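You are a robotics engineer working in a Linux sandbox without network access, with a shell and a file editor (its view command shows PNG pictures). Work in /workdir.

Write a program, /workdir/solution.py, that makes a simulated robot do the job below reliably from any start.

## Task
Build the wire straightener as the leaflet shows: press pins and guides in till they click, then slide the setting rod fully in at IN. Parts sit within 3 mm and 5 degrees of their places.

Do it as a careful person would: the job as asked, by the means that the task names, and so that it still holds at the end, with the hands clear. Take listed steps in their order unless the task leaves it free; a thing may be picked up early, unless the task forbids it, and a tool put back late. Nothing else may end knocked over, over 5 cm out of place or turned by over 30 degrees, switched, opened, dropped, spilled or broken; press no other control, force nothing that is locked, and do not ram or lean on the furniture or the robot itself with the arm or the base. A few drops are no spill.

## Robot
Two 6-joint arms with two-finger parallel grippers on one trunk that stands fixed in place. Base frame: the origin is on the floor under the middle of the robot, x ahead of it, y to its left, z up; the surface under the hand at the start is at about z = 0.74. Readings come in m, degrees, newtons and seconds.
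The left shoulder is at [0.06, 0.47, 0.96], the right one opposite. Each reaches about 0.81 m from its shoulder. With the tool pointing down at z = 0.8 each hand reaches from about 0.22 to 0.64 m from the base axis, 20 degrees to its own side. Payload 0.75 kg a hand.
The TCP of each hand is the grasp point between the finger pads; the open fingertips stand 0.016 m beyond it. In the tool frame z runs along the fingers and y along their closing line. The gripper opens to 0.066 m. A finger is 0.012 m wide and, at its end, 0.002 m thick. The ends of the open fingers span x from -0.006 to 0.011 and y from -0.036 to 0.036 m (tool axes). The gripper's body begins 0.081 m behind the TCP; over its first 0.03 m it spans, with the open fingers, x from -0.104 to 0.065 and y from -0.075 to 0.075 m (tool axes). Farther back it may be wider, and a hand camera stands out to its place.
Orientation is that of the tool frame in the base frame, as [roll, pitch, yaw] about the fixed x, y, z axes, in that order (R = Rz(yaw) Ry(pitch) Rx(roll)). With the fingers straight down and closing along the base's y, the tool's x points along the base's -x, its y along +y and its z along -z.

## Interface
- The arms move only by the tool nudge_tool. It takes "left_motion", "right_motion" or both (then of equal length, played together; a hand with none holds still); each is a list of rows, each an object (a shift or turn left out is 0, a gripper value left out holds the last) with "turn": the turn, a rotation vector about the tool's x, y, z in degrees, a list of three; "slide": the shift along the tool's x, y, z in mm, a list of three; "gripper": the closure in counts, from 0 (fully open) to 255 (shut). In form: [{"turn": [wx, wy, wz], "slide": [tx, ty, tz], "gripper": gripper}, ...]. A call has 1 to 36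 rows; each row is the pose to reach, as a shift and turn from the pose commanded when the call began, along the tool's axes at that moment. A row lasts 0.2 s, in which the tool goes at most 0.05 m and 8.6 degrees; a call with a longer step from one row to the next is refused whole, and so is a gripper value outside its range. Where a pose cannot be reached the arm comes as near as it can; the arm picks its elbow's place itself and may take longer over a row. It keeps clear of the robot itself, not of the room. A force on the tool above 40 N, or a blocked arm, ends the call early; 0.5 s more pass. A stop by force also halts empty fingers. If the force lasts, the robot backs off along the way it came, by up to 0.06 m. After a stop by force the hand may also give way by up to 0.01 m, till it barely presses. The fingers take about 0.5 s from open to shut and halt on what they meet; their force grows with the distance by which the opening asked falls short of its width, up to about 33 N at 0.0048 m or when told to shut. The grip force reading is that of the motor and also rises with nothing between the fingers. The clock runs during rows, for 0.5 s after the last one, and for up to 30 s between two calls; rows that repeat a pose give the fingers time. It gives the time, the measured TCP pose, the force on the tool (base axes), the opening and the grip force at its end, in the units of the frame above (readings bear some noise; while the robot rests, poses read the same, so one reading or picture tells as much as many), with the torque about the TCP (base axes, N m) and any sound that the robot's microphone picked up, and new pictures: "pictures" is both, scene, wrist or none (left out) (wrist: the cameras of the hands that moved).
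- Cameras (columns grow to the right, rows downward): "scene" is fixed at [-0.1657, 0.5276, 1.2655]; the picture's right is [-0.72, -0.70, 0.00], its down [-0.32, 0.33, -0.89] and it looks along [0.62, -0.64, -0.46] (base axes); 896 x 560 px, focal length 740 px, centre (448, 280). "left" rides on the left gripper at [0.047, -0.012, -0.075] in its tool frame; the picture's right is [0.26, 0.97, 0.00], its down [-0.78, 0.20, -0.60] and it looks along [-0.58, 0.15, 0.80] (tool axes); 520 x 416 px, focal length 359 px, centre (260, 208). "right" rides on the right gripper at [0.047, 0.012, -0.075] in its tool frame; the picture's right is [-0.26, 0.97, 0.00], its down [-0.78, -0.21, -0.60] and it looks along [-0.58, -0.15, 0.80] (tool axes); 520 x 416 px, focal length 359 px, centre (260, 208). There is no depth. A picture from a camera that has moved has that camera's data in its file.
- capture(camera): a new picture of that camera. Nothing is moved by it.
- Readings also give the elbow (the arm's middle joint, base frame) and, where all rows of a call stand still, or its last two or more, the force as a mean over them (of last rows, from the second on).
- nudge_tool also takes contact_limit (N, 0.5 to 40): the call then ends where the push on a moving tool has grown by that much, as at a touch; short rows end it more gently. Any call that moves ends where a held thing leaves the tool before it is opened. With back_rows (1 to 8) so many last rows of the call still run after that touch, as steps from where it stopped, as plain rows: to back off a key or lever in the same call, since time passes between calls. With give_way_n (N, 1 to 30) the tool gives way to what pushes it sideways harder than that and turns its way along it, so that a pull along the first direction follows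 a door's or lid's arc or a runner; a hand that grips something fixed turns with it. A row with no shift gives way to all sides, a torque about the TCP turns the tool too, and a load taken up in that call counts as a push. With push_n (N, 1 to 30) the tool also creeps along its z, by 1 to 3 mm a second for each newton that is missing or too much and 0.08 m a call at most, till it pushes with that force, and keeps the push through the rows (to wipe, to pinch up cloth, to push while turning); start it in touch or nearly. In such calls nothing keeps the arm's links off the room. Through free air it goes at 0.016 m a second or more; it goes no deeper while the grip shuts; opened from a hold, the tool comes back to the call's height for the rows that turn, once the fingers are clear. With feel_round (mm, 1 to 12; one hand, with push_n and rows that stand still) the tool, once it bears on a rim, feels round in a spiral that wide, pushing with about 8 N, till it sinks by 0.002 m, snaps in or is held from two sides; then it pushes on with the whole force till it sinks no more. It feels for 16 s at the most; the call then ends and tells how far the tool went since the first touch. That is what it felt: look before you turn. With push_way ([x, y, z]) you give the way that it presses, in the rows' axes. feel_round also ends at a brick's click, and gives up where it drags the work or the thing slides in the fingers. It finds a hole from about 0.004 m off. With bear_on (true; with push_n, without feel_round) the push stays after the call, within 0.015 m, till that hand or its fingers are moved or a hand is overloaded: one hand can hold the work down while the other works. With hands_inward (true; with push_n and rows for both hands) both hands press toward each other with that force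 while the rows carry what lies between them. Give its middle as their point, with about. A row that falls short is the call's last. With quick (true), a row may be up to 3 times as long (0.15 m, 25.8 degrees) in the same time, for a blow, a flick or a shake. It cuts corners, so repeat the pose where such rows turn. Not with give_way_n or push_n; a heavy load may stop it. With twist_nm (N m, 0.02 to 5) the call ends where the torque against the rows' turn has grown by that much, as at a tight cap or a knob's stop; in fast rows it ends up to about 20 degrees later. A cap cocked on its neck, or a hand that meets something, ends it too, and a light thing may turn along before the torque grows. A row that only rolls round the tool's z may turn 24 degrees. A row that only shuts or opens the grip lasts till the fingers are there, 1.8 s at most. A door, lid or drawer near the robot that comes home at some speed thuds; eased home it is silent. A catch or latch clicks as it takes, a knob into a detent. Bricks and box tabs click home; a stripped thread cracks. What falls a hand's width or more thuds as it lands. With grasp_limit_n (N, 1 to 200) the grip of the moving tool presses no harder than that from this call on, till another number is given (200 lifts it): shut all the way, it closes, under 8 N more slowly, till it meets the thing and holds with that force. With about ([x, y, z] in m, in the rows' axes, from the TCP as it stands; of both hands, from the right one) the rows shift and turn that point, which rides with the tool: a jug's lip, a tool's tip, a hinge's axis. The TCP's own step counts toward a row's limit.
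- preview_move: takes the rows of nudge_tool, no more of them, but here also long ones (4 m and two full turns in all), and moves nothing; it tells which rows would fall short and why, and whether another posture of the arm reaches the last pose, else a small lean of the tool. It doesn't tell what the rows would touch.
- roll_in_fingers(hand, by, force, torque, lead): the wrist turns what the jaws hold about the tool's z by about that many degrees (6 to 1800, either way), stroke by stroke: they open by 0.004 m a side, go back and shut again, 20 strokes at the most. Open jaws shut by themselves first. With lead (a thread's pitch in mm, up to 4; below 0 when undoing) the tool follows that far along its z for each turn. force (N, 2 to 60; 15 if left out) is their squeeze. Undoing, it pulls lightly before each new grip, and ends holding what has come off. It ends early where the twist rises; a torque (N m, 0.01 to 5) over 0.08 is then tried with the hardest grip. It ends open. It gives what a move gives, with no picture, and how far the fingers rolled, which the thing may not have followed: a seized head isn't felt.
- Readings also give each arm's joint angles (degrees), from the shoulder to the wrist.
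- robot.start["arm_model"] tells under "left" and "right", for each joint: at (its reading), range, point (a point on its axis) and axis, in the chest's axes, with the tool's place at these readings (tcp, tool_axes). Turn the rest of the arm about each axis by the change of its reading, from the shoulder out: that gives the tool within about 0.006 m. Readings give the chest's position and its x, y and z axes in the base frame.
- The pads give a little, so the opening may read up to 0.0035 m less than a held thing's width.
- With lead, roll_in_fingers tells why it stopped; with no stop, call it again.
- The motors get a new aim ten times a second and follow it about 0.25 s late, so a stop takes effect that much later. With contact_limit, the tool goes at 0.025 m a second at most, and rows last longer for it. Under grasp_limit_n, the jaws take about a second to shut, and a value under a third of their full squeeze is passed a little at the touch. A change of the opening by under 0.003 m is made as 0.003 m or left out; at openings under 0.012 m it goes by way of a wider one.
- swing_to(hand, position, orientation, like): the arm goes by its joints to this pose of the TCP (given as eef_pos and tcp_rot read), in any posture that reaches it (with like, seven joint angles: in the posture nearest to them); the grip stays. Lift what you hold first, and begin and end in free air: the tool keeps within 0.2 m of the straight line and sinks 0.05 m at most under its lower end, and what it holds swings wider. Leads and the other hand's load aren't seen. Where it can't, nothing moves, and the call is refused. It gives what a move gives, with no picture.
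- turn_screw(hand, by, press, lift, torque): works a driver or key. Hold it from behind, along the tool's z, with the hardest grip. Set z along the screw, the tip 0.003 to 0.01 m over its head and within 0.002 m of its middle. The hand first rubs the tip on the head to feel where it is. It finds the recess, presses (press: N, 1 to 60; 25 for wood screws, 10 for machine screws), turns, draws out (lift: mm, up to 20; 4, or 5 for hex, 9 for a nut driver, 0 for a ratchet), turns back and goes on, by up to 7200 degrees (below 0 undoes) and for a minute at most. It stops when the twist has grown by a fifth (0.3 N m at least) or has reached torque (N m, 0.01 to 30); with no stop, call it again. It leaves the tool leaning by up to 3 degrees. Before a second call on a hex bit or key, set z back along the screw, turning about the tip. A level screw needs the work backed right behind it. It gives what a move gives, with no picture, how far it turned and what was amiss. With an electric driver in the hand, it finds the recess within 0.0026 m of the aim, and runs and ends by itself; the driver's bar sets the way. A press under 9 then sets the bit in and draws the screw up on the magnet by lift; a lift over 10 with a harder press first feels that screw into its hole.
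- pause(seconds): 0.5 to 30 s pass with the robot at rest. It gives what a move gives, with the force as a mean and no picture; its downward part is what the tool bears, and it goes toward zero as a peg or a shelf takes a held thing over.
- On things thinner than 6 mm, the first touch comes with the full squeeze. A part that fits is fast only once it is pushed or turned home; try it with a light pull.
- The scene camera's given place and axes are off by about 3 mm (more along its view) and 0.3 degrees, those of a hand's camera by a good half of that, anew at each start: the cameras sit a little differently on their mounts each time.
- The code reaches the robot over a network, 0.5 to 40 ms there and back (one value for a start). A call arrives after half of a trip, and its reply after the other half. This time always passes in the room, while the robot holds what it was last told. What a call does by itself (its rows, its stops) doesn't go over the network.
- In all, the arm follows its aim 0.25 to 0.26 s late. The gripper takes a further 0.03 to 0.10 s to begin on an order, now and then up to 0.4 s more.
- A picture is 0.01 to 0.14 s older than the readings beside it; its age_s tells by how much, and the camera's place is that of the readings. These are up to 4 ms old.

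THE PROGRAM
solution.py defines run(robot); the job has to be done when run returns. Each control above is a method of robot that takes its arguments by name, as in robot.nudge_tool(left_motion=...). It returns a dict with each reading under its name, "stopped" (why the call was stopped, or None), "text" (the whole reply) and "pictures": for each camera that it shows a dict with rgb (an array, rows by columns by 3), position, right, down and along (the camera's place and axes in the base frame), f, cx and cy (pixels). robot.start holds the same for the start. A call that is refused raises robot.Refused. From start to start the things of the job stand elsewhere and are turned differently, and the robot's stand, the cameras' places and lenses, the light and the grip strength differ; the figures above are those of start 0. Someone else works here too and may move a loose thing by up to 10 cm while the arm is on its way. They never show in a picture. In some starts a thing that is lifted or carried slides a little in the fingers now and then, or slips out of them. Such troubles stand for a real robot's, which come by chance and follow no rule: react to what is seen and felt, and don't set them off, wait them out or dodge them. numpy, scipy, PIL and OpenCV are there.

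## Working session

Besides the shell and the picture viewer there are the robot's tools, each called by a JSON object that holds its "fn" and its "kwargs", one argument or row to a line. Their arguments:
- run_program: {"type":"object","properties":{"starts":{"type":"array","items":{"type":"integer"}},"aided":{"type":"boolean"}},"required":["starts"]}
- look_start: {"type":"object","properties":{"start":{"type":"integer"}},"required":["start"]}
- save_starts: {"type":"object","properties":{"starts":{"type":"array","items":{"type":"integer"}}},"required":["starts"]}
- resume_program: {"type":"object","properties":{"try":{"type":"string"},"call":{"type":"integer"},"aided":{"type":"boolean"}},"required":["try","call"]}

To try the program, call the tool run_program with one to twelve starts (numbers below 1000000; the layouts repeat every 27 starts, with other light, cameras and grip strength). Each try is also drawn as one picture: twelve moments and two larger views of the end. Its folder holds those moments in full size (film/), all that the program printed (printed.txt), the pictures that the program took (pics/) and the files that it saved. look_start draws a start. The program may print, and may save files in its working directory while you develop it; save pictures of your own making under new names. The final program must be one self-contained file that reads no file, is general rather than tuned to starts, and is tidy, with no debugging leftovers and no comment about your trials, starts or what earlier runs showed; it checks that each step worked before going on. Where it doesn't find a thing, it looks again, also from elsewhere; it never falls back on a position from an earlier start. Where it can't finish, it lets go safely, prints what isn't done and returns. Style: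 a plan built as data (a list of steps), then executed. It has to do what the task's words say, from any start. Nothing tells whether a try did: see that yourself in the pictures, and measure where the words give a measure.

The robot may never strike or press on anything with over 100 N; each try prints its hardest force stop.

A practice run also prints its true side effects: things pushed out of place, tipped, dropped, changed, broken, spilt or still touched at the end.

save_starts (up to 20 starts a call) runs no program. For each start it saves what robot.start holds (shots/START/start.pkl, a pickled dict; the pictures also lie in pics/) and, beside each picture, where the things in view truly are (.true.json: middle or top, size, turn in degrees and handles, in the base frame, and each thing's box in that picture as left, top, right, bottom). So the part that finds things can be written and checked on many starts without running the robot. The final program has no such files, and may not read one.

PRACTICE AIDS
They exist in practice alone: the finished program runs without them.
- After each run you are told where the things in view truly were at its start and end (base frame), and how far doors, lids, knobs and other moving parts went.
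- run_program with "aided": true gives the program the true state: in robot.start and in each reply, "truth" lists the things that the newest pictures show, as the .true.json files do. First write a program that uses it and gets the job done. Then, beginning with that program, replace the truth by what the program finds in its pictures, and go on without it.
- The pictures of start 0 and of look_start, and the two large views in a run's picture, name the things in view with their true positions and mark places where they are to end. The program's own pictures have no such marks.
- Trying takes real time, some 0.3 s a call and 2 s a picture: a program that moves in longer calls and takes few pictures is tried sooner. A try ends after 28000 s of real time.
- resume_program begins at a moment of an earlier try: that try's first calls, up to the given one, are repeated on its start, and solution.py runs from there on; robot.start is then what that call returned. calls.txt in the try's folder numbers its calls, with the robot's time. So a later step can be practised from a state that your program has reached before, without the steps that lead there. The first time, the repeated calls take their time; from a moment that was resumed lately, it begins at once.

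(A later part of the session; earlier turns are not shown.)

```bash
cd /workdir; cat dev/x1.py dev/r2.py dev/r3.py dev/r4.py dev/m1.py dev/rig.py; ls runs; cat dbg/src_v1/f_motion.py | sed -n 120,200p
```

```text
import sys; sys.path.insert(0,'/workdir/dev')
import harness
def run(robot):
    L=harness.load(); globals().update({k:v for k,v in L.__dict__.items() if k!='run' and not k.startswith('__')})
    class B(L.Builder):
        count=0
        def set_in(self, move, seat):
            arm, model = move.arm, seat.model; self.count+=1
            goal = self.delivery(arm, move.goal @ shift(z=seat.short), move.width, seat.depth + 20.0)
            if goal is None: raise Setback("slid")
            mouth = shift(z=seat.depth - seat.short) @ invert(self.scene.bed.pose) @ goal
            foot = lowest_point(model, mouth)
            above = moved(self.scene.bed.pose @ mouth @ invert(self.carried.pose), 18.0 * UP)
            bed = self.sight_both(arm, self.travel(arm, arm.joints_for(above), self.load(), picture=True, rests=1))
            for attempt in range(3):
                if not arm.sure: self.rig.swing(arm,arm.joints)
                self.rig.glide(arm, moved(bed @ mouth @ invert(self.carried.pose), 4.0 * UP), 0.15)
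                bed = self.sight_both(arm)
                point = carry(self.carried.pose, foot[None])[0]
                tool = bed @ mouth @ invert(self.carried.pose); G=carry(tool, point[None])[0]
                self.rig.aim(arm, tool, point, 1.0)
                if self.count%2: self.rig.sink(arm, point, G[Z] - 2.6)
                log('  BEFORE', model.name, self.count%2, arm.point(point) - G, 'tilt %.0f' % angle_between(tool[:3, Z], -UP), 't %.1f'%self.rig.reply['time_s'])
                if arm.point(point)[Z]>G[Z]-2.6 or model is not BUSH:
                    self.rig.bear(arm,-UP,8.0,feel_round=3.0)
                log('  LANDED', arm.point(point) - G)
                before=self.carried.pose; bed = self.sight_both(arm)
                offset = carry(invert(bed), arm.point(carry(self.carried.pose, foot[None])[0])[None])[0] - carry(mouth, foot[None])[0]
                log('  SEEN', (bed[:3, :3] @ offset))
                if min(offset[Z],arm.point(point)[Z]-G[Z])<-2.4: break
                self.rig.glide(arm, moved(arm.tool(), 15.0 * UP), 0.15)
            else: raise Setback("the %s does not go in" % model.name)
            left = seat.depth - seat.short + arm.point(point)[Z]-G[Z]
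            if left > 2.5:
                self.rig.bear(arm,-UP,6.0,rows=15); log('  down', arm.point(point) - G)
            return self.look(arm, self.let_go(arm, self.opening_for(arm, arm.tool(), move.width), picture=True))
        def press(self,arm,seat,bed,height):
            if not arm.sure: self.rig.swing(arm,arm.joints)
            return super().press(arm,seat,bed,height)
    st=harness.attach(L,robot,B); b=st.b
    def job():
        b.survey(); S=L.seats(b.scene.bed.pose)
        for k in (0,1,5,6,10,11,15,16):
            try: b.fill(S[k])
            except Setback as s:
                log('FAILED',s)
                if b.carried: break
        harness.dump(L,b,[],'end.pkl')
    harness.guarded(st,job)
from mp import *
import sys
e,_=loadmap('../runs/016_start7/map.pkl',False); arm=e.arms[0]; arm.opening=14.7; st=e.rig.robot.start['pictures']['left']
T=GRIPS[BUSH]; ims=[]
k=[i for i in range(len(T.poses)) if T.seating[i] and abs(angle_between(T.poses[i,:3,2],-UP)-float(sys.argv[1]))<1 and T.worth[i]==0]
def view(n):
    tag,jpg,uv,ok,c=pickle.load(open('../runs/016_start7/ov/%04d.pkl'%n,'rb')); v=View(dict(st,rgb=cv2.imdecode(jpg,1)[...,::-1]),arm.lens(),arm); v.blockers=arm.fingers(14.7); return v
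def sweep(P,v):
    f=fit(BUSH,P,[v],(2,.6,2,.7,3,.7),draws=400); piv=carry(f.pose,sighted(BUSH,f.pose,v,())[:,:3]).mean(0)
    fs=[f]+[fit(BUSH,shift(*piv)@turn(Y,a)@shift(*-piv)@f.pose,[v],(.7,.4,.7,.5,1.5,.5)) for a in (-15,-10,-6,-3,3,6,10,15)]
    print('   ',' '.join('%.2f'%g.support for g in fs)); return max(fs,key=lambda f:f.support)
P=max((sweep(invert(T.poses[i]),view(2)) for i in k),key=lambda f:f.merit).pose; P0=P
for n in (2,3,5,7,9,11,13,15):
    t=time.time(); v=view(n); f=sweep(P,v); P=f.pose; print(n,untwist(P@invert(P0))[3:],place_of(P)-place_of(P0),'%.2f'%f.support,f.count,'%.2fs'%(time.time()-t)); ims.append(ov2(v,BUSH,P,45,4.4))
cv2.imwrite('../dbg/a.png',grid(ims,4))
from mp import *
import sys,re
def cases():
    out=[]
    for d in sorted(glob.glob('../runs/016*')+['../runs/013_start6']):
        e,_=loadmap(d+'/map.pkl',False); L=open(d+'/log.txt').read().split('MOVE')[1:]
        for blk in L:
            h=blk.split('\n')[0]; name=h.split()[0]; arm=e.arms['right' in h]; m=re.search(r'gripped ([\d.]+) of ([\d.]+)',blk)
            if not m or 'final' not in h: continue
            ns=[int(n) for n in re.findall(r'  gauge .*\n\s+#(\d+)',blk)][:3]; tilt=float(re.search(r'(?:BEFORE|LANDED).*tilt (\d+)',blk).group(1)) if 'tilt' in blk[len(h):] else None
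            if tilt is None: continue
            V=[]
            for n in ns:
                tag,jpg,uv,ok,c=pickle.load(open(d+'/ov/%04d.pkl'%n,'rb')); v=View(dict(e.rig.robot.start['pictures'][arm.hand],rgb=cv2.imdecode(jpg,1)[...,::-1]),arm.lens(),None); v.blockers=arm.fingers(float(m.group(1))); V.append(v)
                if len(V)==1: c0,uv0=c,uv
            M=MODELS[name]; T=GRIPS[M]; ks=[i for i in range(len(T.poses)) if T.seating[i] and T.widths[i]==float(m.group(2))]
            def sc(P):
                u=V[0].project(carry(P,sighted(M,P,V[0],())[:,:3])); D=length(u[:,None]-uv0); return D.min(0).mean()+D.min(1).mean()
            P=min((invert(T.poses[i]) for i in ks),key=sc); out.append((d[8:],ns,name,P,V))
    return out
if __name__=='__main__':
    C=cases(); pickle.dump(C,open('../dbg/gcases.pkl','wb')); print(len(C))
from mp import *
C=pickle.load(open('../dbg/gcases.pkl','rb'))
S=(2,.6,2.5,.7,1.5,.7)
def multi(M,P,v,n=12):
    rng=np.random.default_rng(1); f=fit(M,P,[v],S,draws=600); fs=[f]
    for k in range(n): fs.append(fit(M,moved(f.pose,rng.normal(size=3)*.4+rng.normal()*1.5*unit(place_of(f.pose)-v.eye)),[v],S,draws=100))
    return f,max(fs,key=lambda f:f.support)
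for d,ns,name,P,V in C:
    M=MODELS[name]; s=''
    for v in V:
        f,g=multi(M,P,v); s+=' | %.2f %.2f %s'%(f.support,g.support,np.array2string(place_of(g.pose)-place_of(f.pose),precision=1))
    print(d,ns[0],name,'%.0f'%angle_between(v.eye-place_of(P),P[:3,2]),s)
from ds import *
from collections import defaultdict
def tpose(o):
    c=np.array(o['centre'])*1000
    if 'bed' in o['name']: return flat_pose(c[0],c[1],BED_TOP,o['yaw'])
    return flat_pose(*c,0)
def overlay(view,model,pose,r=40,s=4,others=()):
    e=sighted(model,pose,view,others); uv=view.project(carry(pose,e[:,:3])); c=view.project(place_of(pose)[None])[0]
    M=np.array([[s,0,(r-c[0])*s],[0,s,(r-c[1])*s]]); im=cv2.warpAffine(view.rgb,M,(int(2*r*s),)*2,flags=cv2.INTER_CUBIC)
    for p in (uv-c+r)*s: cv2.circle(im,(int(round(p[0])),int(round(p[1]))),1,(0,255,0),-1)
    return im
def grid(ims,n):
    ims=list(ims)+[ims[0]*0]*(-len(ims)%n); return np.vstack([np.hstack(ims[i:i+n]) for i in range(0,len(ims),n)])[...,::-1]
def rectify(v,pose,xs,ys,s,z=0):
    P=carry(pose,lattice(np.arange(*xs,1/s),np.arange(*ys,1/s),[z])); n=len(np.arange(*xs,1/s))
    return sample(v.rgb.astype('f4'),v.project(P)).reshape(n,-1,3),v.shows(P).reshape(n,-1)
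if __name__=='__main__':
  acc=0;W=0
  for s in STARTS:
    rig,c,views,truth=load(s)
    o=[o for o in truth if 'bed' in o['name']][0]; t=time.time()
    f=fit(BED,tpose(o),views,[4,4,.5,.1,.1,1],draws=400); print(s,untwist(invert(tpose(o))@f.pose),'%.2f %d %.2fs'%(f.support,f.count,time.time()-t))
    for v in views:
        if v.arm and unit(v.eye-place_of(f.pose))[2]>.8 and length(v.eye-place_of(f.pose))<290:
            im,m=rectify(v,f.pose,(-96,96),(-42,42),8); acc=acc+im*m[...,None]; W=W+m[...,None]
  im=(acc/W); np.save('../dbg/bedavg.npy',im); cv2.imwrite('../dbg/a.png',im.transpose(1,0,2)[::-1,:,::-1].astype('u1'))
from kin import *
import pickle,time,cv2
CC=pickle.load(open('/workdir/dbg/C.pkl','rb'))
def true_pose(C,h,r):
    p,R=pose(r,h); q=ik(h,p,R,joints(r,h)[4]<0); p,R=fk(h,q+C[h]['dq']); return C[h]['Eb']@p+C[h]['tb'],C[h]['Eb']@R
def true_c(C,h,r):
    p,R=true_pose(C,h,r); return p+R@C[h]['mp'],R@C[h]['mR'],358.8,np.array([259.5,207.5])
BIAS=rad([0,1.0,.35,0,.1,0])
class Rig:
    def __init__(s,robot):
        s.r=robot; s.last=robot.start; s.log=[]; s.qc={}
        s.n=min(CC,key=lambda k:np.linalg.norm(np.subtract(CC[k]['key'],robot.start['left_eef_pos']))); s.C=CC[s.n]
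    def q(s,h): return ik(h,*pose(s.last,h),joints(s.last,h)[4]<0)
    def pose(s,h): return true_pose(s.C,h,s.last)
    def ik(s,h,p,R):
        c=s.C[h]; q=ik(h,c['Eb'].T@(p-c['tb']),c['Eb'].T@R); return None if q is None else q-c['dq']
    def note(s,tag,r):
        s.last=r; s.log.append((tag,{k:v.copy() for k,v in s.qc.items()},r)); return r
    def swing(s,h,p,R):
        q=s.ik(h,np.array(p),R)-BIAS; p,R=fk(h,q); s.qc[h]=q
        return s.note('swing',s.r.swing_to(hand=h,position=list(p),orientation=Rot.from_matrix(R).as_euler('xyz',degrees=True).tolist()))
    def play(s,h,Q,tag='',g=None,pic='none',**kw):
        for k in range(0,len(Q),36):
            p0,R0=fk(h,s.qc[h]); rows=[]
            for q in Q[k:k+36]:
                p,R=fk(h,q); rows.append({'slide':(R0.T@(p-p0)*1000).tolist(),'turn':Rot.from_matrix(R0.T@R).as_rotvec(degrees=True).tolist()})
                if g is not None: rows[-1]['gripper']=int(g)
            s.qc[h]=q.copy()
            r=s.note(tag,s.r.nudge_tool(**{h+'_motion':rows},pictures=pic if k+36>=len(Q) else 'none',**kw))
        return r
    def goq(s,h,qc,n=1,hold=0,**kw):
        a=s.qc[h]
        while True:
            Q=[a+(qc-a)*i/n for i in range(n+1)]; P=[fk(h,q) for q in Q]
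            if all(np.linalg.norm(P[i+1][0]-P[i][0])<0.045 and Rot.from_matrix(P[i][1].T@P[i+1][1]).magnitude()<rad(8.2) for i in range(n)): break
            n+=1
        return s.play(h,Q[1:]+[qc]*hold,**kw)
    def go(s,h,p,R,**kw):
        q=s.ik(h,np.array(p),R); d=q-s.q(h)
        return s.goq(h,q-BIAS+np.clip(d/rad(.3),-1,1)*rad([.15,.8,.35,.25,.3,.3]),**kw)
    def save(s): pickle.dump((s.n,s.log),open('log.pkl','wb'))
BODY=np.array([[x,y,-.081] for x in(-.11,.075) for y in(-.075,.075)])
003_start8
004_start6
005_start14
005_start21
005_start6
005_start9
006_start9
007_start21
007_start6
008_start0
008_start1
008_start10
008_start16
008_start20
008_start25
008_start4
008_start7
008_start8
009_start25
010_start10
011_start10
012_start29
012_start30
012_start32
012_start33
012_start36
012_start38
012_start39
012_start40
012_start41
013_start13
013_start6
014_start13
015_start13
016_start13
016_start2
016_start20
016_start6
016_start7
016_start9
        """Brings a point of the tool just over its goal, onto the arc along which the shoulder lowers it."""
        for _ in range(10):
            speeds = arm.speeds(point)
            arc = speeds[:, 1] / speeds[Z, 1]
            miss = carry(pose, point[None])[0] - arm.point(point)
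            level, aside = (speeds - np.outer(arc, speeds[Z]))[:2], (miss - arc * miss[Z])[:2]
            askew = length(untwist(pose @ invert(arm.tool()))[3:])
            log('    aim', aside, '%.1f %.1f' % (miss[Z], askew))  #DBG
            change = np.zeros(6)
            if length(aside) > 2.5 or askew > 1.5 or not -6.0 < miss[Z] < -1.2:
                change = arm.joints_for(pose) - arm.joints
                change[1] += 3.5 / speeds[Z, 1]
            elif length(aside) > tolerance:
                effort = np.array([3, 0, 3, 1, 1])
                pair = min(([3, 4], [0, 4], [2, 3], [0, 2]),
                           key=lambda pair: length(np.linalg.lstsq(level[:, pair], aside)[0] * effort[pair]))
                change[pair] = np.linalg.lstsq(level[:, pair], aside)[0]
            else:
                return
            self.creep(arm, change * (abs(change) * np.maximum(length(speeds.T), 1.0) > 0.25))

    def sink(self, arm, point, height):
        """Lowers a point of the tool by the shoulder alone, till it is down to a height or bears lightly."""
        command = arm.joints - REST
        command[1] = max(command[1], arm.command[1])
        for _ in range(12):
            self.play(arm, command + np.outer([0.11, 0.22], np.eye(6)[1]))
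            command = arm.command
            log('    sink %.1f lag %.2f' % (arm.point(point)[Z] - height, command[1] + REST[1] - DRAG[1] - arm.joints[1]), self.reply[arm.hand + '_ft_force'])  #DBG
            if arm.point(point)[Z] < height:
                return True
            if command[1] + REST[1] - DRAG[1] - arm.joints[1] > 0.3:
                break
        return False

    def push(self, arm, pose, point, force, **options):
        """Presses with a point of the tool, which is held up at about the given pose."""
        torques = arm.speeds(point).T @ force * np.degrees(0.001)
        return self.steer(arm, arm.joints_for(pose) - REST + torques / STIFFNESS, pace=0.2, **options)

    def bear(self, arm, way, force, rows=2, **options):
        """Lets the robot push along a way with a force."""
        way = way @ arm.nominal(arm.command)[:3, :3]
        reply = self.hold(arm, rows, push_n=force, push_way=way.tolist(), **options)
        log('    BEAR', force, options, '|'.join(l for l in reply['text'].split('\n') if 'eef' not in l and 'joint' not in l and 'elbow' not in l and 'chest' not in l and 'tcp_rot' not in l and not l.startswith('left' if arm.hand == 'right' else 'right')))  #DBG
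        return reply

    def hold(self, arm, rows=1, **options):
        return self.play(arm, np.tile(arm.command, (rows, 1)), **options)

    def grip(self, arm, opening):
        """Opens or shuts the fingers and waits for them."""
        if abs(arm.opening - opening) > 1.5:
            self.hold(arm, opening=opening)

    def hand_view(self, arm, reply=None):
        """The picture of a hand's camera, from a reply or taken anew."""
        reply = reply or self.robot.capture(camera=arm.hand)
        return self.framed(View(reply["pictures"][arm.hand], arm.camera(), arm))

    def scene_view(self, pose, reply=None):
        reply = reply or self.robot.capture(camera="scene")
        return self.framed(View(reply["pictures"]["scene"], pose))

    def framed(self, view):
        for arm in self.arms:
            solids = arm.solids()
            view.blockers += solids[:4] if arm is view.arm else solids
        return view
```

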